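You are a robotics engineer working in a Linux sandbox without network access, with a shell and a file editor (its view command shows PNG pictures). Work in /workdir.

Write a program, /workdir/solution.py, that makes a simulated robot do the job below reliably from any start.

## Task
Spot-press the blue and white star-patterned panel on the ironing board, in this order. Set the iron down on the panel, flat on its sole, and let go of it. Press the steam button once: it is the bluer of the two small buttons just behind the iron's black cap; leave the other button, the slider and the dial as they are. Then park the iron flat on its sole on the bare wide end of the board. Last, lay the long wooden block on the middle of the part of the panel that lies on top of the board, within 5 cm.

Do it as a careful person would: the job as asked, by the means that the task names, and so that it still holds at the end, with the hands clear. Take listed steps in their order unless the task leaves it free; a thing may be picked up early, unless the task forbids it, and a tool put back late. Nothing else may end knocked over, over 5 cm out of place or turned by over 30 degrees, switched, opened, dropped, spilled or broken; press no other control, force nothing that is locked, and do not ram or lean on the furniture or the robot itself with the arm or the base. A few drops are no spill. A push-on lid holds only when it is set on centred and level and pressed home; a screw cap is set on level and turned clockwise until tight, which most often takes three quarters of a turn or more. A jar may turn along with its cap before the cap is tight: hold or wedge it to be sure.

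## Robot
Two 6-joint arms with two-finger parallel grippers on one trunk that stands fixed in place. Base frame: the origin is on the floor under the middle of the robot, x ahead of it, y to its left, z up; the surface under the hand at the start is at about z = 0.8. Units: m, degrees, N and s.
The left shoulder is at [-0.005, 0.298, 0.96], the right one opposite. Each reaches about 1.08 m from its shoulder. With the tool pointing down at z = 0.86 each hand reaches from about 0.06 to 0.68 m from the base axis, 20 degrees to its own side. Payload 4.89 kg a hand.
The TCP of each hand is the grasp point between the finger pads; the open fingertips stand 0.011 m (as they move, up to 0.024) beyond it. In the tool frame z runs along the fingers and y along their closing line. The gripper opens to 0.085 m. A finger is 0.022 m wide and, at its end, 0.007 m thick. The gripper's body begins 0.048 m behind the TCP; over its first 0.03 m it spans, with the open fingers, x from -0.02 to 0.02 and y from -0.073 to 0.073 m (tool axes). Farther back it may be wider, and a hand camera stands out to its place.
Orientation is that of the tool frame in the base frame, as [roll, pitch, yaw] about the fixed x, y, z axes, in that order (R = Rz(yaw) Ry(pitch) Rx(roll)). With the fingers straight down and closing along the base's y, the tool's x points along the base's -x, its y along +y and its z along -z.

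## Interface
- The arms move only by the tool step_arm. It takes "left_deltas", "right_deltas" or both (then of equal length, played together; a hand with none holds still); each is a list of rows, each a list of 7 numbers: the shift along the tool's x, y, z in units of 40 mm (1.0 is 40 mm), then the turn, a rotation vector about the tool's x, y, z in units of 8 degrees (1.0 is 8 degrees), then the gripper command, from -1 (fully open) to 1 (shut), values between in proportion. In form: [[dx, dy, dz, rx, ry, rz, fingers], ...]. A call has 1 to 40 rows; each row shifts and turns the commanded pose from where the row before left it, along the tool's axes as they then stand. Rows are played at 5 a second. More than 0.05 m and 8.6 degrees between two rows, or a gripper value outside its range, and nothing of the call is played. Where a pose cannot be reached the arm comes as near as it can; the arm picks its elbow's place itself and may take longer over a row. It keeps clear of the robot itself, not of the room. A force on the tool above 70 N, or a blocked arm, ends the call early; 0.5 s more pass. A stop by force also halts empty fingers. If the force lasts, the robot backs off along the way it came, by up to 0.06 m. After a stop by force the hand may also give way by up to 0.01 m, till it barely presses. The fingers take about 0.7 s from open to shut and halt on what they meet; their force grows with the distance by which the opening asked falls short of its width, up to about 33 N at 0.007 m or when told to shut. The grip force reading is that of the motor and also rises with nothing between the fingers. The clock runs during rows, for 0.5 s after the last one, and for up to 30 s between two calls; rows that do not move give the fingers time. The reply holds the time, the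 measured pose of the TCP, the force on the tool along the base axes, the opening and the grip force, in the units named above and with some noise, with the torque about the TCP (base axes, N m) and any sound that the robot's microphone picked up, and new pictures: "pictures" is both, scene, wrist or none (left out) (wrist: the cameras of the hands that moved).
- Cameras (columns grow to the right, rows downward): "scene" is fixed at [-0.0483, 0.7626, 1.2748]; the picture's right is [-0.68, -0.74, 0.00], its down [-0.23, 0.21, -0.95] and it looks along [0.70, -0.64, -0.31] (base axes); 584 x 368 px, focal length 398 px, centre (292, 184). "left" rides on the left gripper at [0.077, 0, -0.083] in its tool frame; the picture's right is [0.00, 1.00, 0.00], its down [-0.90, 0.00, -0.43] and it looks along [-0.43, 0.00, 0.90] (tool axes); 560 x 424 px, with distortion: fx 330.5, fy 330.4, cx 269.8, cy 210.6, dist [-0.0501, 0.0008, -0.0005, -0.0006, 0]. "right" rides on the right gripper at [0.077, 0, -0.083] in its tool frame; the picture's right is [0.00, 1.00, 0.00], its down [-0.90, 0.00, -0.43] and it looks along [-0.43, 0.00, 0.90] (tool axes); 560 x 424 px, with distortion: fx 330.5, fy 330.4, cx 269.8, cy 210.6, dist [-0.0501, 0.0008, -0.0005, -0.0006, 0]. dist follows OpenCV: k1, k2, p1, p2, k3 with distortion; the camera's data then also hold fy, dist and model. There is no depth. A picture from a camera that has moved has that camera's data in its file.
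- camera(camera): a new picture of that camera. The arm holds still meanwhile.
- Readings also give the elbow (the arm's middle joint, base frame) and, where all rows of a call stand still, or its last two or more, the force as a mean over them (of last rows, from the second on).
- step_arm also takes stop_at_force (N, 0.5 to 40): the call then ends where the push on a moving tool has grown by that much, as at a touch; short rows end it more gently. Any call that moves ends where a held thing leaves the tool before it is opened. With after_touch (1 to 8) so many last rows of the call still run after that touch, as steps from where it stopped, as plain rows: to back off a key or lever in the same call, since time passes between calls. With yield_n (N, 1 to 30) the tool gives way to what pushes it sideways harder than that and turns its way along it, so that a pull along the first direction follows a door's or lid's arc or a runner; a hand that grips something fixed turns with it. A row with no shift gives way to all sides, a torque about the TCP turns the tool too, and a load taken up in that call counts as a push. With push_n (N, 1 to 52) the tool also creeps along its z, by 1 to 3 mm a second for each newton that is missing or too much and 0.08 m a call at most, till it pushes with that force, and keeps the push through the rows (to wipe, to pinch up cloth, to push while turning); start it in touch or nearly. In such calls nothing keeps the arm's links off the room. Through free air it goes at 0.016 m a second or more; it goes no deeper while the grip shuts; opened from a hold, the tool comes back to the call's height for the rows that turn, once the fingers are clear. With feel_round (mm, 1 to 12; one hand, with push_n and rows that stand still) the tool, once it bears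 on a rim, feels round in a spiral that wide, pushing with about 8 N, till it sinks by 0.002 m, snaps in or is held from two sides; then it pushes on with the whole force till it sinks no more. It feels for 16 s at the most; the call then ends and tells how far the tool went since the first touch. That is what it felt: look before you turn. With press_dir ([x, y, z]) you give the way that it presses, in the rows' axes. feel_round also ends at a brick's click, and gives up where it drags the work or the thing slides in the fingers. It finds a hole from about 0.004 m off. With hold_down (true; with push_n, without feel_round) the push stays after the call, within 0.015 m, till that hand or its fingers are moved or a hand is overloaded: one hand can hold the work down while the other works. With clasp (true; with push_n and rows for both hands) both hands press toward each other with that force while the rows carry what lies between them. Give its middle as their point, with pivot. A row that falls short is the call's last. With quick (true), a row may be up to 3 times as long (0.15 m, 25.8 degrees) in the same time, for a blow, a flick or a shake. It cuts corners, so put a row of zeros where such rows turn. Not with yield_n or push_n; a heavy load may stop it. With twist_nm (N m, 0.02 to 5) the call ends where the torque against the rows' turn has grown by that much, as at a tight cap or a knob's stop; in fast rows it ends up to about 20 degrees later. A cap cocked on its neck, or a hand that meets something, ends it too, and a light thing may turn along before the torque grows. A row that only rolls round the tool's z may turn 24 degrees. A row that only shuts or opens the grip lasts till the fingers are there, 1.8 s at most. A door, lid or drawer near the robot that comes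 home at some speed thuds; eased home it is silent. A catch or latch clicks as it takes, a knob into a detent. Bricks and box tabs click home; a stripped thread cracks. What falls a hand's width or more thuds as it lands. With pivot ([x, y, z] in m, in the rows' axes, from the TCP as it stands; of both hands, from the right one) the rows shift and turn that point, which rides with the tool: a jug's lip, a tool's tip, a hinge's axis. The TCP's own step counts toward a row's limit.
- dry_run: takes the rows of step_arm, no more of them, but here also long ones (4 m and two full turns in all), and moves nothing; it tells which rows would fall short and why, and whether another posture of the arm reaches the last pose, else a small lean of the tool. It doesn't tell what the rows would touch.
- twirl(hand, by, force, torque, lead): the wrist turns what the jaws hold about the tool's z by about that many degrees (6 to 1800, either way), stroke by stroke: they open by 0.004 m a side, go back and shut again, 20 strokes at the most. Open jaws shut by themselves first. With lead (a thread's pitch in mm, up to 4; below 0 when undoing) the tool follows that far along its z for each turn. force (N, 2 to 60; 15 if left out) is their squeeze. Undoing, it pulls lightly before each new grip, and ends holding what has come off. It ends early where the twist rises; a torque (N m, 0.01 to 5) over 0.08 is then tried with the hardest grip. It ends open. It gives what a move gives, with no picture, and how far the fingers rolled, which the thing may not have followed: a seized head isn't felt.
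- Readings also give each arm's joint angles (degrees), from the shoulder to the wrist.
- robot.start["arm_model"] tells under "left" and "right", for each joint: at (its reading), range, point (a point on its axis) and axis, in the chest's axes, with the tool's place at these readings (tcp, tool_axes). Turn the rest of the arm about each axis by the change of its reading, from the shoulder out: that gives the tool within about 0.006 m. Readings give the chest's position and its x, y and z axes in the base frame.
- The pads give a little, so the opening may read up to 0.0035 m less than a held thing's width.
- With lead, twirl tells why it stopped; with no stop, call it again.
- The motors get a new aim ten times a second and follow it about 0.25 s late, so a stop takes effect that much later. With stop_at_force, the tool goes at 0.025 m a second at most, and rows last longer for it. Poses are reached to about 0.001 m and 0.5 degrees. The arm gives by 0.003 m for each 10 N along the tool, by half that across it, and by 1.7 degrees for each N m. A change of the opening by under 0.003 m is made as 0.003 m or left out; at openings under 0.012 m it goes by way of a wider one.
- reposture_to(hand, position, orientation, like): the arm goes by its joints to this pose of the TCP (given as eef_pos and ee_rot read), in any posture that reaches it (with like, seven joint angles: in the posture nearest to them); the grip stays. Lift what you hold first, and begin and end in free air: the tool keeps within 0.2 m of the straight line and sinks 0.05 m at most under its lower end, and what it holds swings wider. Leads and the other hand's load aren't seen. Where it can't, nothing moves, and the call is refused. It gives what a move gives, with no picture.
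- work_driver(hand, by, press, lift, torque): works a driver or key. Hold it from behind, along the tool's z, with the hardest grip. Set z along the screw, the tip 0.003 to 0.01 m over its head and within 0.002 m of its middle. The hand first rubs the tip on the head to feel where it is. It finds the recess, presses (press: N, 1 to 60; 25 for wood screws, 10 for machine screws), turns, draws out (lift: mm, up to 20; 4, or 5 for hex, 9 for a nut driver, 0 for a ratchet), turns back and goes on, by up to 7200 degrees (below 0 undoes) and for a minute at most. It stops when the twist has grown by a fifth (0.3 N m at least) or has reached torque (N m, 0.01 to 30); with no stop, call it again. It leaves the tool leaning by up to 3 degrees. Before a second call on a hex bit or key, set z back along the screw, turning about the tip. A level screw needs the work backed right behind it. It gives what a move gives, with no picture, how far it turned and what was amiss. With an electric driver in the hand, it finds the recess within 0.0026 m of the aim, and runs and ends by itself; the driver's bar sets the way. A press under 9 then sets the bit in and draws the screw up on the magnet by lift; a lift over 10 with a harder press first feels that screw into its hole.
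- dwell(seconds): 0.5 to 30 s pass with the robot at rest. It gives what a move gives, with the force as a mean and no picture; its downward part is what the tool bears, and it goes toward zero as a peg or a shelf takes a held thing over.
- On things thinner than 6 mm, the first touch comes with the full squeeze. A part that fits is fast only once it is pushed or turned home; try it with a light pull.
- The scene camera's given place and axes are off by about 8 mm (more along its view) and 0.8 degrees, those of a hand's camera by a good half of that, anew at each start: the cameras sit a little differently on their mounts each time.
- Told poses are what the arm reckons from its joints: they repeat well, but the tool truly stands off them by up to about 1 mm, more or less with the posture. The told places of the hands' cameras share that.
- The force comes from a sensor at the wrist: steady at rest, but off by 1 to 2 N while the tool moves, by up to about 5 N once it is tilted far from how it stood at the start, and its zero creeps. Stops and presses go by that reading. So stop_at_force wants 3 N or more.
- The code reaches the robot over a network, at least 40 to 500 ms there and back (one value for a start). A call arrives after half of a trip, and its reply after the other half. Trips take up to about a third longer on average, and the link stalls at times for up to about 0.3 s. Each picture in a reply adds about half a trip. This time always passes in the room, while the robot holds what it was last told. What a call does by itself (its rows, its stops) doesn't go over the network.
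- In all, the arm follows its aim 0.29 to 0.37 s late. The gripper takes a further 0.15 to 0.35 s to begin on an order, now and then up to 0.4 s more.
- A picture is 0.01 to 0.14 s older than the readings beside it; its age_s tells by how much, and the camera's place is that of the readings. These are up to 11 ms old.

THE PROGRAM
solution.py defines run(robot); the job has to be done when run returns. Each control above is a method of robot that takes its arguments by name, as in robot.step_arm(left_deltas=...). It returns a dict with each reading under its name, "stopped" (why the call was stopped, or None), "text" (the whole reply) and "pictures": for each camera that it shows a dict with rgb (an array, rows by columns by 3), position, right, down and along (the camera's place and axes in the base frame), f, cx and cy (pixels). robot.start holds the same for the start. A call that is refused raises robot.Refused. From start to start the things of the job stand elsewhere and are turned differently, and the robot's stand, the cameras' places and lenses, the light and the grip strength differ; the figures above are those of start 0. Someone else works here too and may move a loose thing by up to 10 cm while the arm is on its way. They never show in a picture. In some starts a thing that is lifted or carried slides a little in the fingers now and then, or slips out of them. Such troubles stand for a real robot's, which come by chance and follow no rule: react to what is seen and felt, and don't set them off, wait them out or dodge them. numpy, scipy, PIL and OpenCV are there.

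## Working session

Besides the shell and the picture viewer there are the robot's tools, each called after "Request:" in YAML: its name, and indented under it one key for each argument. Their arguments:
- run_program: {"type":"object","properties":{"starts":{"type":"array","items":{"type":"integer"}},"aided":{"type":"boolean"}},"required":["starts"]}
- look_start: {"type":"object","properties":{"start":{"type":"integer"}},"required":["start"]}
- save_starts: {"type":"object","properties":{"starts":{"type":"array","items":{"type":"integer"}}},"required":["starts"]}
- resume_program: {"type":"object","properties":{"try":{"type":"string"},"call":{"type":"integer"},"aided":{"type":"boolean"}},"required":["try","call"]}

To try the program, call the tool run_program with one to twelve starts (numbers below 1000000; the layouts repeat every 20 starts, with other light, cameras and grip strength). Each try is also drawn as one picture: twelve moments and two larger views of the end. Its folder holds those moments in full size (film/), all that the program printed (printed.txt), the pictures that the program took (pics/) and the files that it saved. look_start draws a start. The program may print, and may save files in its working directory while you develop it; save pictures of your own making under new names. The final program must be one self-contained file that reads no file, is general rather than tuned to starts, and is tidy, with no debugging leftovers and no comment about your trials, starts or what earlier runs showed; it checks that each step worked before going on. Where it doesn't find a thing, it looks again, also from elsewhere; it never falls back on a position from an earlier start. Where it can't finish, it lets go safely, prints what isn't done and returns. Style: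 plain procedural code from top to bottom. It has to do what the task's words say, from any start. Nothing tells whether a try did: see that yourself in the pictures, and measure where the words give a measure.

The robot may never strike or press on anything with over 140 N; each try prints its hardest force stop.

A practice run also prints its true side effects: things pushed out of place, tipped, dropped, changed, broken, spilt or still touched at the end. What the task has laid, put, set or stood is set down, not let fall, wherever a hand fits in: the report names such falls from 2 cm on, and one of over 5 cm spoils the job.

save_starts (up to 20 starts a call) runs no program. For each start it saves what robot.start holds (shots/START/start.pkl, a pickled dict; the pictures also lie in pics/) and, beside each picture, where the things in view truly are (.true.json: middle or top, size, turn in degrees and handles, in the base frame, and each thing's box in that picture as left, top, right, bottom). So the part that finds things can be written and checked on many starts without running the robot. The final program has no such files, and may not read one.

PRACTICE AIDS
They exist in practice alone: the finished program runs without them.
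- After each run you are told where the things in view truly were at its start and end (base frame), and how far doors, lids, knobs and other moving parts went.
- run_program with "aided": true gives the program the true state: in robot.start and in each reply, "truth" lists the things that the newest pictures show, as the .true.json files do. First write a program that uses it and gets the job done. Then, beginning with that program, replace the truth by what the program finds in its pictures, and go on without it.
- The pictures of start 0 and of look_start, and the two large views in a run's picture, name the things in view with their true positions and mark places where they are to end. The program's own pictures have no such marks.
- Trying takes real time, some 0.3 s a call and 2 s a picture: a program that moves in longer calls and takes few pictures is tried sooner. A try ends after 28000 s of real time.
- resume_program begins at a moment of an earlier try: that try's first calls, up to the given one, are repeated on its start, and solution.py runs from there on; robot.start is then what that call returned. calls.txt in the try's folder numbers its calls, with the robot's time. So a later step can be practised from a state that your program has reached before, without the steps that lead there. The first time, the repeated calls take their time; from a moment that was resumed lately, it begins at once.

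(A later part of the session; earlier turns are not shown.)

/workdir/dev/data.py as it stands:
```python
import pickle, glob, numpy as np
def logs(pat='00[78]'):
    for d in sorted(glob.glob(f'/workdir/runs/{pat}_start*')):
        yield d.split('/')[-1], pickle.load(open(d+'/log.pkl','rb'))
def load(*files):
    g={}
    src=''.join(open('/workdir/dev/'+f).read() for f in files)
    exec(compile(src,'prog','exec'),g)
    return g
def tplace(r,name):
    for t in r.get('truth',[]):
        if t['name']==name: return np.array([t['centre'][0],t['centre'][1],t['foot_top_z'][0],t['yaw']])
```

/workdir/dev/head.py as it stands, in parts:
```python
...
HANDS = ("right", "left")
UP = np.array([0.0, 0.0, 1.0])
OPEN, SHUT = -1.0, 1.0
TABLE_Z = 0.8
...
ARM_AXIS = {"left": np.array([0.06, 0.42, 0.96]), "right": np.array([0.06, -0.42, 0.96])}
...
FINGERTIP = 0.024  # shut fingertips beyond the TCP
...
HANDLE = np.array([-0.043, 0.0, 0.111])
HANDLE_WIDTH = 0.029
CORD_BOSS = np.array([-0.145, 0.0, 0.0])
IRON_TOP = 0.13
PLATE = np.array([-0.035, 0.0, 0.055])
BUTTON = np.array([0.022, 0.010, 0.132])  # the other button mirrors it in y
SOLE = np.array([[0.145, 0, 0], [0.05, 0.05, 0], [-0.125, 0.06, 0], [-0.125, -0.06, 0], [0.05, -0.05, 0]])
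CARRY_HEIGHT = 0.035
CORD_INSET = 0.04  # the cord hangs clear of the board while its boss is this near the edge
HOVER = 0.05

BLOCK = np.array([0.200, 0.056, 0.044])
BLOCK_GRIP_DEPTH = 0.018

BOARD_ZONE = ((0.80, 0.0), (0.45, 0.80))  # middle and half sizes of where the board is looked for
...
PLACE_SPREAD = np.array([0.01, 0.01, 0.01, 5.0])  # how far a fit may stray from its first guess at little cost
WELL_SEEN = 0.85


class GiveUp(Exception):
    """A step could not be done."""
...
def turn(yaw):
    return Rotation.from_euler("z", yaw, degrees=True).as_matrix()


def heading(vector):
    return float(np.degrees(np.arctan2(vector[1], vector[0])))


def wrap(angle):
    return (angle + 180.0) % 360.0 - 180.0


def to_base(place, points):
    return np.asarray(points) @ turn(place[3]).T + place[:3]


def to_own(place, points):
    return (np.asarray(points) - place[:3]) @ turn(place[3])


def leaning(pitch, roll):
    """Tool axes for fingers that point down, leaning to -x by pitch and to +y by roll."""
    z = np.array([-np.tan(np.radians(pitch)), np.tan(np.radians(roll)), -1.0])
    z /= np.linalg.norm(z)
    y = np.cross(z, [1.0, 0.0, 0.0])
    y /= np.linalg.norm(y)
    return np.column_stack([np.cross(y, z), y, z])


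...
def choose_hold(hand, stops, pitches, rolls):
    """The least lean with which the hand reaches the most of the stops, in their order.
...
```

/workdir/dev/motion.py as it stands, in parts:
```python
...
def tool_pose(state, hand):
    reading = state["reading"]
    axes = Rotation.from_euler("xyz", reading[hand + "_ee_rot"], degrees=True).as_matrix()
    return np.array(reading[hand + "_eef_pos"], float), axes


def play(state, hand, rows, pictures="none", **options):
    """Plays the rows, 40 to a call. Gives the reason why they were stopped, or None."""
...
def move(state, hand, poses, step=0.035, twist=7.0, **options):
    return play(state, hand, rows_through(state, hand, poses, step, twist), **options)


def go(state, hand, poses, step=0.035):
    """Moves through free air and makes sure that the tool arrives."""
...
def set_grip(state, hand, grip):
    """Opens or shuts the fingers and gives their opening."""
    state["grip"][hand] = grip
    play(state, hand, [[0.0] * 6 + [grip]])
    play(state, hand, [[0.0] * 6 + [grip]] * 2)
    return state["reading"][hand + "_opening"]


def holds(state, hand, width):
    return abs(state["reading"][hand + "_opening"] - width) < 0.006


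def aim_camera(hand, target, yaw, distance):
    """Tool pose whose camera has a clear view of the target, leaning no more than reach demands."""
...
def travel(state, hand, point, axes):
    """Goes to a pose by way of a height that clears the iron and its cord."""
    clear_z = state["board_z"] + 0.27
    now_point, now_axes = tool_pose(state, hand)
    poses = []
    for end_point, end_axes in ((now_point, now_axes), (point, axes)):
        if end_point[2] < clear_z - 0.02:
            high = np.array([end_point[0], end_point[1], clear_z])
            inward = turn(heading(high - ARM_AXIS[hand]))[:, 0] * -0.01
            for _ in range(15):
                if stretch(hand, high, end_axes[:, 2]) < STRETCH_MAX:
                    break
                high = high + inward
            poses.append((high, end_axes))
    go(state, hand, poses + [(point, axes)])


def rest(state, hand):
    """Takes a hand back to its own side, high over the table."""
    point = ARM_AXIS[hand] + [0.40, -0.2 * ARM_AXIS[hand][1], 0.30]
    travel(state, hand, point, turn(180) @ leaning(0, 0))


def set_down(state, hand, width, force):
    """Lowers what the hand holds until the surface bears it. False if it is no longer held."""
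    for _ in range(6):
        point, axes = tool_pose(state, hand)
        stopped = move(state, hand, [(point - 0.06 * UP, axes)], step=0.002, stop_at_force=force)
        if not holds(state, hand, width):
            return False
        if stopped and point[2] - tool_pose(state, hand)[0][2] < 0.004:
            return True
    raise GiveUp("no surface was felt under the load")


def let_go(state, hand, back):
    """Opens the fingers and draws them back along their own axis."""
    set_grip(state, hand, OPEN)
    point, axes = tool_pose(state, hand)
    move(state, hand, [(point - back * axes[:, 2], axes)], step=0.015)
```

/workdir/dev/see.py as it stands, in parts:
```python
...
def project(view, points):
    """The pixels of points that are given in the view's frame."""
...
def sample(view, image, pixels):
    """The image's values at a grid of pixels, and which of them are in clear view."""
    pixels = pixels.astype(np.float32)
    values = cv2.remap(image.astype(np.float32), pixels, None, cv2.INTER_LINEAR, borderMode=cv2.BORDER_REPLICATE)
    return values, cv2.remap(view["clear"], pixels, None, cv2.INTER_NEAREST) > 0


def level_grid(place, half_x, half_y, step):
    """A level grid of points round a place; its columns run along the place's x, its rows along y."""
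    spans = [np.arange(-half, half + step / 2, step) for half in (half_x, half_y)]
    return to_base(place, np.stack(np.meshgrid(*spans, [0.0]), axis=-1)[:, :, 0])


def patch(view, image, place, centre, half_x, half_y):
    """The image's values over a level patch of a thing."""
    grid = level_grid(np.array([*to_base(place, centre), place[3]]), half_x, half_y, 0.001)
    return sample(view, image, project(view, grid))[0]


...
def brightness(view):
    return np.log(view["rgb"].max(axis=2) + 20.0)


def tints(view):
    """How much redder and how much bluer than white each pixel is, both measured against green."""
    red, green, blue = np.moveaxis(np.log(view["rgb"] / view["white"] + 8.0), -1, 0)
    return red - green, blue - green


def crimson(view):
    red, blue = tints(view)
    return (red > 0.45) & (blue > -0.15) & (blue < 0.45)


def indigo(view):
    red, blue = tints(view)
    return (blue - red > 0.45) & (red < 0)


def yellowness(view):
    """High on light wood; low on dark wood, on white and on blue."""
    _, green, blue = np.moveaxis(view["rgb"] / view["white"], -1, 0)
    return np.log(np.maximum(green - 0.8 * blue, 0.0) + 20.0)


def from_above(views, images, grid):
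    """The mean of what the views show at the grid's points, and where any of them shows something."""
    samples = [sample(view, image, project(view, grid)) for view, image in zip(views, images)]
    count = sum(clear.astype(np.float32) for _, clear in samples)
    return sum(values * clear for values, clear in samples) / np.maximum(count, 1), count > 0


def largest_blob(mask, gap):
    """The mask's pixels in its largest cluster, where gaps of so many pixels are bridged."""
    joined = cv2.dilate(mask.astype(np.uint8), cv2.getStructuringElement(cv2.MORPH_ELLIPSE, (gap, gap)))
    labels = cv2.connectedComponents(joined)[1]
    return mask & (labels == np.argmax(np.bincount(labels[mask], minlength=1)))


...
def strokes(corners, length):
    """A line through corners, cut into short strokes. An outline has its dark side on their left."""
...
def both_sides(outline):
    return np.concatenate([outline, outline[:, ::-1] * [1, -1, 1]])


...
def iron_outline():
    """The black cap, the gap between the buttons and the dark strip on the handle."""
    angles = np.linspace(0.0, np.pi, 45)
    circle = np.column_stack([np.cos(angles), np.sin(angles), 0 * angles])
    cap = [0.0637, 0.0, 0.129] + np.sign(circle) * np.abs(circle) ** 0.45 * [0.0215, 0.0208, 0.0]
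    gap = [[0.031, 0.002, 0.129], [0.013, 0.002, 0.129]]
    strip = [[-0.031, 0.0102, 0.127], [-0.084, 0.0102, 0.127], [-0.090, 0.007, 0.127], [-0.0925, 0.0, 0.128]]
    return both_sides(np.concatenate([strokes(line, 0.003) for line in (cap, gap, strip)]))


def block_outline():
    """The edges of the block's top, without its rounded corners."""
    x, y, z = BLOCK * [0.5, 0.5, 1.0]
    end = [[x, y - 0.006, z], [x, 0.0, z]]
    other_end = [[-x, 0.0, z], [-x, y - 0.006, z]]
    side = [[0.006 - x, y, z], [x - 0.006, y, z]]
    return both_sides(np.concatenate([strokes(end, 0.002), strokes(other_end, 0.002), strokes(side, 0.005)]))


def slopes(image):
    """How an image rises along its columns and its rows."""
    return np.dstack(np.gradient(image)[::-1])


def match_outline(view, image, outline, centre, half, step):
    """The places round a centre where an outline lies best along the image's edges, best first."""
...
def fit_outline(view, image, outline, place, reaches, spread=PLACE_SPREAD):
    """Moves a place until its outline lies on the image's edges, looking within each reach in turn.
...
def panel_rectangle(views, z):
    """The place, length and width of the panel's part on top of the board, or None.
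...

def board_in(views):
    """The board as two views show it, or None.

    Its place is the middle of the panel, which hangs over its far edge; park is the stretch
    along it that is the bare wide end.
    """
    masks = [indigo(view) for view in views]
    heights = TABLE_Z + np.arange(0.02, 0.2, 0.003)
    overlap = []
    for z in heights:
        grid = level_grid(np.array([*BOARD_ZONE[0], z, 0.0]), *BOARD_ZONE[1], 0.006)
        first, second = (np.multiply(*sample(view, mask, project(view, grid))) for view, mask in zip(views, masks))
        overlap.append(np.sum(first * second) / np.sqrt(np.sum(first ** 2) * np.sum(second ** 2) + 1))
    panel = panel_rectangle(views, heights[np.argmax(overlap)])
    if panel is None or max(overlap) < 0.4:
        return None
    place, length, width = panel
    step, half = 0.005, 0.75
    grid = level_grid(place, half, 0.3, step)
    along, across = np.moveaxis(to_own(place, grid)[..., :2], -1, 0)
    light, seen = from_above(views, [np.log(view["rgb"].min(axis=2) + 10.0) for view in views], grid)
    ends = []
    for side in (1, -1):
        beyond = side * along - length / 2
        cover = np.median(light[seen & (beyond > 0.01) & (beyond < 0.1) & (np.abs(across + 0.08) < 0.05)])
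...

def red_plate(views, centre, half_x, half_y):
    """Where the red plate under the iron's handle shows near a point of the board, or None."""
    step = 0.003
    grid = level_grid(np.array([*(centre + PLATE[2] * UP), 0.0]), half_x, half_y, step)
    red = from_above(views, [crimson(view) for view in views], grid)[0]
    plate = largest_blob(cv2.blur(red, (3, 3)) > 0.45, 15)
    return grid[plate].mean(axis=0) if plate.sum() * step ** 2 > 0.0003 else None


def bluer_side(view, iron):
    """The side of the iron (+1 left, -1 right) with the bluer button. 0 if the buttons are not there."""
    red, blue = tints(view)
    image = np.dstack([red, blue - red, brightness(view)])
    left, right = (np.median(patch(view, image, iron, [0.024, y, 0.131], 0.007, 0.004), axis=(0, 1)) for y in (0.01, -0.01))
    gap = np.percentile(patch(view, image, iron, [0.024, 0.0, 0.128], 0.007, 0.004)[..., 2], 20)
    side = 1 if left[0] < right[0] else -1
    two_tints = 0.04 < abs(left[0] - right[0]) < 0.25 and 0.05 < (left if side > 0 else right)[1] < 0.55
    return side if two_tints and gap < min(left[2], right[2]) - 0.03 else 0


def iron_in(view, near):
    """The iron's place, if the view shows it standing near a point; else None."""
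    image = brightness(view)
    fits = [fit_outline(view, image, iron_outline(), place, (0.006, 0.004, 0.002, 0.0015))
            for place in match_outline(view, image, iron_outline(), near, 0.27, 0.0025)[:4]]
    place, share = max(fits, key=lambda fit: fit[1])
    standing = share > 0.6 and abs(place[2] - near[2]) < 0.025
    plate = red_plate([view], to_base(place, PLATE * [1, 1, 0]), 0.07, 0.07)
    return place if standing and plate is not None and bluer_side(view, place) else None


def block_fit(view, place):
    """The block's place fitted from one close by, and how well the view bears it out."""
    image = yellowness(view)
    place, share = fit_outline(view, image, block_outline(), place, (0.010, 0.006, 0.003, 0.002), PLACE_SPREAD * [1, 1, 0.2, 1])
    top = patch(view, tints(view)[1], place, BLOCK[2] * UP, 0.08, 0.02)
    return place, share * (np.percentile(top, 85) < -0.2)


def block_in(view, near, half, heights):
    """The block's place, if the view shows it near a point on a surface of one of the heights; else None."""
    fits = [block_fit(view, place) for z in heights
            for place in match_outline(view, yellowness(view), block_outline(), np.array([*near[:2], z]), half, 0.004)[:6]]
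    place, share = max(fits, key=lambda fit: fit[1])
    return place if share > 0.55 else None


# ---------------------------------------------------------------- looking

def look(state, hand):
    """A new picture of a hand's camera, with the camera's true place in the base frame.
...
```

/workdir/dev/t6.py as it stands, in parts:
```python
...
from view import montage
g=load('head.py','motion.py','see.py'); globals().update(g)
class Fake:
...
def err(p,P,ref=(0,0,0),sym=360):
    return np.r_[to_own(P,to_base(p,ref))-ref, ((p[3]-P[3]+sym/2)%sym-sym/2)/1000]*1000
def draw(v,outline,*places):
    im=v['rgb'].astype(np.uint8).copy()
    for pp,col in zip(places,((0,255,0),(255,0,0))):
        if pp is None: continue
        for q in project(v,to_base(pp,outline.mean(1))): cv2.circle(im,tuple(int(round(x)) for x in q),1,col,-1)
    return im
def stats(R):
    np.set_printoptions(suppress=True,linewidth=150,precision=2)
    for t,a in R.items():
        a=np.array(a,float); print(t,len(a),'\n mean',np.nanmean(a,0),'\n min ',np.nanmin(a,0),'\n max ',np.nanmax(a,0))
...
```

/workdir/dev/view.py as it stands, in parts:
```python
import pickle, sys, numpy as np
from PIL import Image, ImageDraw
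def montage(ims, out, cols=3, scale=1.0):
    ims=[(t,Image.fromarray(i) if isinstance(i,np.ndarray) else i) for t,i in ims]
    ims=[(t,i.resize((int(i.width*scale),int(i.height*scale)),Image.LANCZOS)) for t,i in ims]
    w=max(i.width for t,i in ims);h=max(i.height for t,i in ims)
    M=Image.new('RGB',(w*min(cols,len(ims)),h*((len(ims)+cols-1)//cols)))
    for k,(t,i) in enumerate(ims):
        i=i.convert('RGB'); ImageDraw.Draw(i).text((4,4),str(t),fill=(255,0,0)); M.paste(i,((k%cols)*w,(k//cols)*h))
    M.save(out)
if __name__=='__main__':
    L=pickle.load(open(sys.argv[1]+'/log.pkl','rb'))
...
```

```bash
cd /workdir/dev; cp job.py job_truth.py; cp motion.py motion_truth.py; cp head.py head_truth.py; python3 - <<'EOF'
s=open('see.py').read()
s=s.replace("[-0.084, 0.0102, 0.127], [-0.090, 0.007, 0.127], [-0.0925, 0.0, 0.128]","[-0.085, 0.0102, 0.127], [-0.0915, 0.007, 0.127], [-0.094, 0.0, 0.128]").replace("[0.0215, 0.0208, 0.0]","[0.0213, 0.0206, 0.0]")
s=s.replace("return (red > 0.45) & (blue > -0.15) & (blue < 0.45)","return (red + blue > 0.45) & (red - blue > 0.2)")
a=s.index('def block_outline'); b=s.index('def slopes')
s=s[:a]+'''def block_outline(width, height):
    """The edges of the block's top, without its rounded corners."""
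    x, y = BLOCK_LENGTH / 2 - 0.0005, width / 2 - 0.0005
    end = strokes([[x, y - 0.006, height], [x, 0.0, height]], 0.002)
    side = strokes([[0.006 - x, y, height], [x - 0.006, y, height]], 0.005)
    return both_sides(np.concatenate([end, end[:, ::-1] * [-1, 1, 1], side]))


'''+s[b:]
a=s.index('def board_in'); b=s.index('    place, length, width = panel')
s=s[:a]+'''def board_height(views):
    """The height at which two views agree best on the panel's pattern."""
    masks = [indigo(view) for view in views]
    heights = TABLE_Z + np.arange(0.02, 0.2, 0.003)
    overlap = []
    for z in heights:
        grid = level_grid(np.array([*BOARD_ZONE[0], z, 0.0]), *BOARD_ZONE[1], 0.006)
        first, second = (np.multiply(*sample(view, mask, project(view, grid))) for view, mask in zip(views, masks))
        overlap.append(np.sum(first * second) / np.sqrt(np.sum(first ** 2) * np.sum(second ** 2) + 1))
    return heights[np.argmax(overlap)]


def board_in(views, z):
    """The board as the views show it, or None.

    Its place is the middle of the panel, which hangs over its far edge; park is the stretch
    along it that is the bare wide end.
    """
    panel = panel_rectangle(views, z)
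    if panel is None:
        return None
'''+s[b:]
a=s.index('def red_plate'); b=s.index('def bluer_side')
s=s[:a]+'''def red_plate(views, z):
    """The point of the board under the red plate below the iron's handle, or None."""
    step = 0.003
    grid = level_grid(np.array([*BOARD_ZONE[0], z + PLATE_HEIGHT, 0.0]), *BOARD_ZONE[1], step)
    red = from_above(views, [crimson(view) for view in views], grid)[0]
    plate = largest_blob(cv2.blur(red, (3, 3)) > 0.45, 15)
    return grid[plate].mean(axis=0) - PLATE_HEIGHT * UP if plate.sum() * step ** 2 > 0.0003 else None


'''+s[b:]
a=s.index('def iron_in'); b=s.index('# ---------------------------------------------------------------- looking')
s=s[:a]+'''def iron_in(view, near):
    """The iron's place, if the view shows it standing on its sole near a point; else None."""
    image, outline = brightness(view), iron_outline()
    fits = [fit_outline(view, image, outline, place, (0.006, 0.004, 0.002, 0.0015))
            for rise in (0.0, -0.01, 0.01)
            for place in match_outline(view, image, outline, near + rise * UP, 0.27, 0.0025)[:2]]
    fits = [(place, share) for place, share in fits if share > 0.6 and abs(place[2] - near[2]) < 0.03 and bluer_side(view, place)]
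    return max(fits, key=lambda fit: fit[1])[0] if fits else None


def block_in(view, near, half, heights, height_spread=1e-5):
    """The block's place, if the view shows it near a point at one of the heights; else None."""
    image, blue = yellowness(view), tints(view)[1]
    spread = np.array([0.01, 0.01, height_spread, 5.0])
    fits = []
    for z in heights:
        for width, height in BLOCK_SECTIONS:
            outline = block_outline(width, height)
            for place in match_outline(view, image, outline, np.array([*near[:2], z]), half, 0.004)[:4]:
                place, share = fit_outline(view, image, outline, place, (0.008, 0.005, 0.003, 0.002), spread)
                wooden = np.median(patch(view, blue, place, height * UP, 0.07, 0.015)) < -0.12
                if wooden and abs(place[2] - z) < 0.012:
                    fits.append((share, place))
    share, place = max(fits, key=lambda fit: fit[0], default=(0.0, None))
    return place if share > 0.5 else None


'''+s[b:]
s+='''

def overview(state, hand, shift):
    """A view of the board from high on the hand's own side, shifted forward and outward."""
    use(state, hand)
    side = np.sign(ARM_AXIS[hand][1])
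    travel(state, hand, np.array([0.52 + shift, side * (0.21 + shift), 1.45 - abs(shift)]), turn(180) @ leaning(17, 0))
    return look(state, hand)


def survey(state):
    """Views of the board from both hands, and the board as they show it."""
    for shift in SHIFTS:
        views = [overview(state, hand, shift) for hand in sorted(HANDS, key=lambda hand: hand != state["active"])]
        board = board_in(views, state["board_z"] or board_height(views))
        if board is not None and all(camera["share"] >= WELL_SEEN for camera in state["cameras"].values()):
            return views, board
    raise GiveUp("the board with the panel was not found")


def find_iron(state, hand, iron):
    """Looks at the iron from close by and in line with it, starting from a guess. Gives its place."""
    use(state, hand)
    misses = 0
    for _ in range(8):
        travel(state, hand, *aim_camera(hand, to_base(iron, IRON_TOP), iron[3], 0.27 + 0.02 * misses))
        seen = iron_in(look(state, hand), iron[:3])
        if seen is not None and close_to(seen, iron, 0.025, 15):
            return seen
        if seen is None:
            plate = red_plate([overview(state, hand, SHIFTS[misses % len(SHIFTS)])], iron[2])
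            seen = np.array([*(iron[:3] if plate is None else plate), 180 + (0, 40, -40)[misses % 3]])
            misses += 1
        iron = seen
    raise GiveUp("the iron was not found standing on its sole")


def find_block(state, near=None):
    """Looks for the block, first near a point if one is given, then all over. Gives its place."""
    places = [(0.36, 0.17), (0.36, -0.17), state["board"]["place"][:2], (0.3, 0.0), (0.45, 0.45), (0.45, -0.45)]
    places[:2] = sorted(places[:2], key=lambda point: nearest_hand(point) != state["active"])
    looks = [(nearest_hand(point), point, 0.6) for point in places]
    if near is not None:
        looks.insert(0, (state["active"], near[:2], 0.45))
    for hand, point, distance in looks:
        use(state, hand)
        on_board = abs(to_own(state["board"]["place"], [*point, 0.0])[1]) < state["board"]["far"]
        travel(state, hand, *aim_camera(hand, np.array([*point, state["board_z"] if on_board else TABLE_Z]), 180, distance))
        block = block_in(look(state, hand), point, 0.75 * distance, (TABLE_Z, state["board_z"]))
        if block is not None:
            return block
    raise GiveUp("the wooden block was not found")
'''
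open('see.py','w').write(s)

s=open('head.py').read()
s=s.replace("IRON_TOP = 0.13\nPLATE = np.array([-0.035, 0.0, 0.055])\n","IRON_TOP = np.array([0.005, 0.0, 0.13])\nPLATE_HEIGHT = 0.055\n")
s=s.replace("HANDLE_WIDTH = 0.029\n","HANDLE_WIDTHS = (0.023, 0.035)  # openings at which the fingers hold it\n")
s=s.replace("BLOCK = np.array([0.200, 0.056, 0.044])\nBLOCK_GRIP_DEPTH = 0.018\n","""BLOCK_LENGTH = 0.2
BLOCK_SECTIONS = ((0.056, 0.044), (0.044, 0.056))  # width and height, lying flat and on its side
BLOCK_WIDTHS = (0.038, 0.061)
BLOCK_GRIP = 0.026 * UP
BLOCK_HOVER = 0.07

BOARD_WIDTH = 0.42""")
s=s.replace("WELL_SEEN = 0.85\n","WELL_SEEN = 0.85  # share of the fingertips' outline that a camera's seat is trusted from\nSHIFTS = (0.0, 0.06, -0.06)  # of the viewpoint, from one look at the board to the next\n")
s=s.replace("BOARD_WIDTH = 0.42\nBOARD_ZONE","BOARD_WIDTH = 0.42\nBOARD_ZONE")
s=s.replace('''def leaning(''','''def close_to(place, other, distance, angle):
    return np.linalg.norm(place[:2] - other[:2]) < distance and abs(wrap(place[3] - other[3])) < angle


def nearest_hand(point):
    return min(HANDS, key=lambda hand: np.linalg.norm(point[:2] - ARM_AXIS[hand][:2]))


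def leaning(''')
open('head.py','w').write(s)

s=open('motion.py').read()
s=s.replace('''def holds(state, hand, width):
    return abs(state["reading"][hand + "_opening"] - width) < 0.006''','''def holds(state, hand, widths):
    return state["grip"][hand] == SHUT and widths[0] < state["reading"][hand + "_opening"] < widths[1]''')
s=s.replace('clear_z = state["board_z"] + 0.27','clear_z = (state["board_z"] or TABLE_Z + 0.1) + 0.27')
s=s.replace('''    point = ARM_AXIS[hand] + [0.40, -0.2 * ARM_AXIS[hand][1], 0.30]
    travel(state, hand, point, turn(180) @ leaning(0, 0))
''','''    travel(state, hand, ARM_AXIS[hand] * [1, 1.2, 1] + [0.36, 0.0, 0.32], turn(180) @ leaning(0, 0))


def use(state, hand):
    """Makes room for a hand by taking the other one back."""
    if state["active"] not in (None, hand):
        rest(state, state["active"])
    state["active"] = hand
''')
s=s.replace("def set_down(state, hand, width, force)","def set_down(state, hand, widths, force)").replace("if not holds(state, hand, width):","if not holds(state, hand, widths):")
open('motion.py','w').write(s)
EOF
cat > job.py <<'EOF'


# ---------------------------------------------------------------- the iron

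def iron_across(board, along, yaw):
    """The iron's place with its cord boss near the board's far edge, at a distance along it."""
    boss = to_base(board["place"], [along, board["far"] - CORD_INSET, 0.0])
    return np.array([*(boss - turn(yaw) @ CORD_BOSS), yaw])


def iron_route(board, iron, goal):
    """Places that take the iron to the goal without its cord dragging over the panel.

    The iron first swings its heel out to the far edge, so that the cord hangs clear of the
    board, and follows that edge until it is abreast of the goal.
    """
    swung, abreast = (iron_across(board, to_own(board["place"], to_base(place, CORD_BOSS))[0], goal[3]) for place in (iron, goal))
    boss = to_base(iron, CORD_BOSS)
    route = [iron]
    for share in np.linspace(0.25, 1.0, 4):
        yaw = iron[3] + share * wrap(goal[3] - iron[3])
        point = boss + share * (to_base(swung, CORD_BOSS) - boss) - turn(yaw) @ CORD_BOSS
        route.append(np.array([*point[:2], iron[2], yaw]))
    count = max(1, int(np.linalg.norm(abreast[:2] - swung[:2]) / 0.05))
    points = [*np.linspace(swung[:2], abreast[:2], count + 1)[1:], goal[:2]]
    return route + [np.array([*point, iron[2], goal[3]]) for point in points]


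def plan_iron_carry(board, iron, goal):
    """The hand and the hold that take the iron farthest along its route, and that part of it."""
    route = iron_route(board, iron, goal)
    stops = [(to_base(iron, HANDLE), iron[3], HOVER)]
    stops += [(to_base(place, HANDLE) + CARRY_HEIGHT * UP, place[3], 0.0) for place in route]
    plans = [(hand, *choose_hold(hand, stops, range(-4, 22), range(-26, 27))) for hand in HANDS]
    hand, hold, reached, _ = min(plans, key=lambda plan: (-plan[2], plan[3]))
    if reached < 3:
        raise GiveUp("the iron is out of reach")
    return hand, hold, route[:reached - 1]


def grip_point(hold):
    """The TCP in the iron's frame: as deep on the handle as keeps the fingertips off the dial."""
    dip = FINGERTIP * -hold[2, 2] + 0.011 * abs(hold[2, 0]) + 0.022 * abs(hold[2, 1])
    return HANDLE + (dip - 0.030) * UP


def come_down(state, hand, point, axes):
    """Brings the tool down to a pose just over the iron. False if it meets something on the way."""
    go(state, hand, [(point + 0.04 * UP - 0.03 * turn(heading(point - ARM_AXIS[hand]))[:, 0], axes)], step=0.02)
    return not move(state, hand, [(point, axes)], step=0.005, stop_at_force=8)


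def grasp_iron(state, hand, hold, iron, wary):
    """Grips the handle; if wary, only while the pictures show the iron in its place. False if not gripped."""
    axes = turn(iron[3]) @ hold
    point = to_base(iron, grip_point(hold))
    ready = come_down(state, hand, point - HOVER * axes[:, 2], axes)
    ready = ready and (not wary or bluer_side(look(state, hand), iron))
    ready = ready and not move(state, hand, [(point, axes)], step=0.005, stop_at_force=8)
    if ready and (not wary or bluer_side(look(state, hand), iron)):
        set_grip(state, hand, SHUT)
    if holds(state, hand, HANDLE_WIDTHS):
        return True
    let_go(state, hand, HOVER)
    return False


def bring_iron(state, iron, goal, arrived):
    """Sets the iron down at the goal, in as many lifts as it takes. Gives its place."""
    wary = True
    for _ in range(10):
        hand, hold, route = plan_iron_carry(state["board"], iron, goal)
        if hand != state["active"]:
            iron = find_iron(state, hand, iron)
            continue
        if not grasp_iron(state, hand, hold, iron, wary):
            before, iron = iron, find_iron(state, hand, iron)
            wary = not close_to(iron, before, 0.005, 2)
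            continue
        grip = grip_point(hold)
        move(state, hand, [(to_base(place, grip) + CARRY_HEIGHT * UP, turn(place[3]) @ hold) for place in route], step=0.018, twist=6.0)
        set_down(state, hand, HANDLE_WIDTHS, 10)
        point, axes = tool_pose(state, hand)
        yaw = heading((axes @ hold.T)[:, 0])
        let_go(state, hand, HOVER)
        iron = find_iron(state, hand, np.array([*(point - turn(yaw) @ grip)[:2], iron[2], yaw]))
        if arrived(state["board"], iron):
            return iron
    raise GiveUp("the iron could not be brought to its place")


def on_panel(board, iron):
    sole = to_own(board["place"], to_base(iron, SOLE))
    return np.all(np.abs(sole) < [board["length"] / 2 - 0.04, board["far"] - 0.01, 0.01])


def park_place(board):
    """The iron's place across the middle of the bare wide end."""
    middle = to_base(board["place"], [np.mean(board["park"]), board["far"] - BOARD_WIDTH / 2, 0.0])
    return np.array([*middle, board["place"][3] - 90.0])


def on_wide_end(board, iron):
    goal = park_place(board)
    return close_to(iron, goal, 0.03, 15) and abs(iron[2] - goal[2]) < 0.01


def push_till_click(state, hand, top):
    """Pushes straight down in small steps on a button whose top the fingertips meet at a height of the TCP.

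    Ends just past the click, short of the button's hard end. False if there was no click.
    """
    point, axes = tool_pose(state, hand)
    depth = point[2] - top + 0.003
    for _ in range(45):
        count = int(np.ceil(depth / 0.0005))
        row = [*(-UP @ axes * depth / count / 0.04).tolist(), 0.0, 0.0, 0.0, SHUT]
        stopped = play(state, hand, [row] * count, stop_at_force=15)
        if "click" in state["reading"]["text"]:
            if not stopped:
                play(state, hand, [[*(-UP @ axes * PAST_CLICK / 3 / 0.04).tolist(), 0.0, 0.0, 0.0, SHUT]] * 3)
            return True
        if stopped or state["reading"][hand + "_force"][2] > 45 or tool_pose(state, hand)[0][2] < top - 0.009:
            break
        depth = 0.0008
    return False


def press_steam(state, iron):
    """Presses the bluer button once with the shut fingertips. False if it was not pressed."""
    hand = state["active"]
    side = bluer_side(look(state, hand), iron)
    if not side:
        return False
    button = BUTTON * [1, side, 1]
    hold, reached, _ = choose_hold(hand, [(to_base(iron, button) + 0.055 * UP, iron[3], 0.0)], range(0, 21), range(-12, 13))
    if not reached:
        return False
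    lowest_corner = hold @ ([0.011, 0.007, 0.0] * -np.tanh(hold[2] / 0.05))
    touch = button - lowest_corner * [0.35, 0.35, 1.0] - FINGERTIP * hold[:, 2]
    set_grip(state, hand, SHUT)
    clicked = False
    if come_down(state, hand, to_base(iron, touch) + 0.02 * UP, turn(iron[3]) @ hold):
        view = look(state, hand)
        seen, share = fit_outline(view, brightness(view), iron_outline(), iron, (0.006, 0.004, 0.002, 0.0015))
        if share > 0.75 and close_to(seen, iron, 0.012, 6) and abs(seen[2] - iron[2]) < 0.008:
            point = to_base(seen, touch)
            go(state, hand, [(point + 0.007 * UP, turn(seen[3]) @ hold)], step=0.006)
            clicked = push_till_click(state, hand, point[2])
    point, axes = tool_pose(state, hand)
    move(state, hand, [(point + 0.035 * UP, axes)], step=0.01)
    set_grip(state, hand, OPEN)
    return clicked


# ---------------------------------------------------------------- the block

def plan_block_carry(block, goal):
    """The hand, its hold, and its yaw at the block and at the goal."""
    plans = []
    for hand in HANDS:
        inward = heading(ARM_AXIS[hand] - block[:3])
        yaw = inward + wrap(2 * (block[3] - inward)) / 2
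        goal_yaw = heading(ARM_AXIS[hand] - goal)
        stops = [(block[:3] + BLOCK_GRIP, yaw, back) for back in (0.0, BLOCK_HOVER)]
        stops += [(goal + BLOCK_GRIP + rise * UP, goal_yaw, 0.0) for rise in (0.0, CARRY_HEIGHT)]
        hold, reached, _ = choose_hold(hand, stops, range(0, 26), [0])
        distance = np.linalg.norm(block[:2] - ARM_AXIS[hand][:2])
        if reached == len(stops):
            plans.append((distance < 0.25, distance, hand, hold, yaw, goal_yaw))
    if not plans:
        raise GiveUp("the block is out of reach")
    return min(plans, key=lambda plan: plan[:2])[2:]


def lay_block(state, goal):
    """Lays the block at the goal and checks that it lies there."""
    block = find_block(state)
    for _ in range(10):
        hand, hold, yaw, goal_yaw = plan_block_carry(block, goal)
        use(state, hand)
        axes = turn(yaw) @ hold
        travel(state, hand, block[:3] + BLOCK_GRIP - BLOCK_HOVER * axes[:, 2], axes)
        seen = block_in(look(state, hand), block, 0.24, [block[2]], height_spread=0.005)
        if seen is not None:
            seen[3] = yaw + wrap(2 * (seen[3] - yaw)) / 2
        if seen is None or not close_to(seen, np.array([*block[:3], yaw]), 0.025, 10):
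            block = find_block(state, block)
            continue
        axes = turn(seen[3]) @ hold
        point = seen[:3] + BLOCK_GRIP
        go(state, hand, [(point - 0.045 * axes[:, 2], axes)], step=0.015)
        if not move(state, hand, [(point, axes)], step=0.005, stop_at_force=6):
            set_grip(state, hand, SHUT)
        if holds(state, hand, BLOCK_WIDTHS):
            over_goal = goal + BLOCK_GRIP + CARRY_HEIGHT * UP
            move(state, hand, [(np.array([*point[:2], over_goal[2]]), axes), (over_goal, turn(goal_yaw) @ hold)], step=0.025)
            set_down(state, hand, BLOCK_WIDTHS, 6)
        point = tool_pose(state, hand)[0]
        let_go(state, hand, HOVER)
        block = find_block(state, point)
        if np.linalg.norm(block[:3] - goal) < 0.025:
            return
    raise GiveUp("the block could not be laid on the panel")


# ---------------------------------------------------------------- the job

def take_stock(state):
    """Measures the board and finds the iron on it. Gives the iron's place."""
    views, board = survey(state)
    plate = red_plate(views, board["place"][2])
    if plate is None:
        plate = to_base(board["place"], [-np.mean(board["park"]), 0.0, 0.0])
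    iron = find_iron(state, nearest_hand(plate), np.array([*plate, 180.0]))
    state["board_z"] = iron[2]
    state["board"] = board_in(views, iron[2]) or board
    return iron


def withdraw(state):
    """Sets down whatever the hand at work still holds, lets go and takes it back."""
    hand = state["active"]
    if hand is None:
        return
    if state["grip"][hand] == SHUT:
        set_down(state, hand, (HANDLE_WIDTHS[0], BLOCK_WIDTHS[1]), 8)
        let_go(state, hand, HOVER)
    use(state, None)


def run(robot):
    state = {
        "robot": robot, "reading": robot.start, "active": "left", "board": None, "board_z": None,
        "grip": {hand: OPEN for hand in HANDS}, "cameras": {hand: {"share": 0.0} for hand in HANDS},
    }
    to_do = ["setting the iron on the panel", "pressing the steam button", "parking the iron", "laying the block on the panel"]
    try:
        rest(state, "right")
        iron = take_stock(state)
        board = state["board"]

        between_arms = to_own(board["place"], board["place"][:3] * [1, 0, 1])[0] + 0.03
        spot = iron_across(board, np.clip(between_arms, -0.08, 0.08), board["place"][3] - 82.0)
        iron = bring_iron(state, iron, spot, on_panel)
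        to_do.pop(0)

        for _ in range(4):
            if press_steam(state, iron):
                break
            iron = find_iron(state, nearest_hand(iron), iron)
            if not on_panel(board, iron):
                iron = bring_iron(state, iron, spot, on_panel)
        else:
            raise GiveUp("the steam button did not click")
        to_do.pop(0)

        hand = plan_iron_carry(board, iron, park_place(board))[0]
        bring_iron(state, find_iron(state, hand, iron), park_place(board), on_wide_end)
        to_do.pop(0)

        lay_block(state, survey(state)[1]["place"][:3])
    except (GiveUp, robot.Refused) as trouble:
        print(f"Not done: {', '.join(to_do)} ({trouble}).")
    try:
        withdraw(state)
    except (GiveUp, robot.Refused) as trouble:
        print(f"The hand could not be taken back ({trouble}).")
EOF
python3 - <<'EOF'
s=open('/workdir/dev/head.py').read()
s=s.replace("BUTTON = np.array([0.022, 0.010, 0.132])  # the other button mirrors it in y\n","BUTTON = np.array([0.022, 0.011, 0.132])  # where the left button is pressed; the right one mirrors it\nPAST_CLICK = 0.0013\n")
open('/workdir/dev/head.py','w').write(s)
s=open('/workdir/dev/motion.py').read()
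s=s.replace('''    for _ in range(6):
        point, axes = tool_pose(state, hand)
        stopped = move(state, hand, [(point - 0.06 * UP, axes)], step=0.002, stop_at_force=force)
        if not holds(state, hand, widths):
            return False
        if stopped and point[2] - tool_pose(state, hand)[0][2] < 0.004:
            return True
''','''    for _ in range(8):
        if not holds(state, hand, widths):
            return
        point, axes = tool_pose(state, hand)
        stopped = move(state, hand, [(point - 0.06 * UP, axes)], step=0.002, stop_at_force=force)
        if stopped and point[2] - tool_pose(state, hand)[0][2] < 0.004:
            return
''').replace("Lowers what the hand holds until the surface bears it. False if it is no longer held.","Lowers what the hand holds, if anything, until a second touch confirms that a surface bears it.")
open('/workdir/dev/motion.py','w').write(s)
EOF
cat > t8.py <<'EOF'
from t6 import *
g=load('head.py','motion.py','see.py','job.py'); globals().update(g)
R={}; bad=[]
add=lambda k,x:R.setdefault(k,[]).append(x)
for n,L in logs():
    sv=[]; T={t['name']:t for t in L[0][1]['truth']}; B=np.array(T['ironing board']['top']); first=True
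    BP=np.array([*(B+[0.017,-0.008,0]),-80.5]); blk=tplace(L[0][1],'wooden clapper')
    for t,h,v,r,st in views(L):
        if t=='survey':
            sv.append(v)
            if len(sv)==2: z0=board_height(sv); pl=red_plate(sv,z0); add('plate',to_own(P0,pl)*1000)
            else: P0=tplace(r,'steam iron')
        if t=='iron':
            P=tplace(r,'steam iron'); p=iron_in(v,np.array([*(P[:2]+[0.02,-0.02]),z0]))
            if p is None: bad.append((n+t,draw(v,iron_outline(),P))); continue
            add('iron',[*err(p,P,(0,0,0.13))])
            if first:
                first=False; b=board_in(sv,p[2]); pk=park_place(b)
                add('board',[*err(b['place'],BP),b['length']*1000,b['far']*1000,*np.array(b['park'])*1000,*(pk[:2]-(B[:2]+[-0.085,0.41]))*1000])
                ba=to_own(b["place"], b["place"][:3] * [1, 0, 1])[0] + 0.03
                spot=iron_across(b, np.clip(ba, -0.08, 0.08), b["place"][3] - 82.0)
                o=[]
                for a,c in((p,spot),(spot,pk)):
                    hh,hold,route=plan_iron_carry(b,a,c); o+=[len(iron_route(b,a,c))-len(route),np.degrees(np.arcsin(-hold[0,2])),np.degrees(np.arcsin(hold[1,2]))]
                add('plan',o+[on_panel(b,spot)])
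        if t=='ironcheckGS':
            P=tplace(r,'steam iron'); q,s=fit_outline(v,brightness(v),iron_outline(),p,(0.006,0.004,0.002,0.0015)); add('GS',[*err(q,P,(0.022,0.01,0.13)),s])
        if t in('search','block','blockcheck'):
            P=tplace(r,'wooden clapper')
            if t=='blockcheck': p=block_in(v,P+0.01,0.24,[0.8],0.005)
            else: p=block_in(v,np.array([0.36,0.17*(1 if h=='left' else -1)]) if t=='search' else P,0.45 if t=='search' else 0.34,[0.8,0.9])
            if p is not None and P is not None: e=err(p,P,sym=180); add(t,[*e])
            if (p is None)!=(P is None) or p is not None and (np.abs(e).max()>15): bad.append((f'{n} {t} {e.round()}',draw(v,block_outline(0.056,0.044),P,p)))
stats(R); print(len(bad))
if bad: montage(bad[:12],'m.png',4,0.75)
EOF
time python3 t8.py
```

```text
plate 18 
 mean [-36.37 -22.1    2.67] 
 min  [-49.87 -33.4  -14.  ] 
 max  [-21.87 -10.35  13.  ]
iron 78 
 mean [ 0.02 -0.83  2.42  0.2 ] 
 min  [-3.24 -4.04  0.42 -1.03] 
 max  [3.08 2.28 5.4  1.27]
board 18 
 mean [  -3.82    7.68    2.23    1.7   495.26  194.66 -591.67 -247.63   12.37   -4.29] 
 min  [  -8.93    3.17    0.61    0.68  490.29  192.27 -595.   -250.51    6.39   -9.18] 
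 max  [  -0.28   12.89    3.57    2.39  501.02  197.29 -585.   -245.15   19.43    0.63]
plan 18 
 mean [ 0.33 13.51  2.75  0.   13.26 14.89  1.  ] 
 min  [ 0.    7.   -4.73  0.    8.7   9.85  1.  ] 
 max  [ 2.   20.99 12.24  0.   18.77 21.02  1.  ]
GS 18 
 mean [ 0.6  -0.12  1.08  0.71  0.98] 
 min  [-0.36 -1.43 -0.51 -0.2   0.93] 
 max  [1.68 1.38 2.25 1.7  1.  ]
blockcheck 19 
 mean [ 0.57  0.25 -1.51  0.09] 
 min  [-2.41 -1.11 -2.93 -0.55] 
 max  [4.21 2.21 0.38 0.69]
block 19 
 mean [-0.52  0.58 -0.89  0.05] 
 min  [-11.91  -2.37  -1.    -1.28] 
 max  [6.7  3.82 0.   1.17]
search 23 
 mean [-0.59 -6.56 17.39 -0.18] 
 min  [-70.13 -88.03  -0.    -5.61] 
 max  [ 33.36  67.66 100.     1.04]
6
real	3m4.548s
user	3m3.751s
sys	0m0.317s
```

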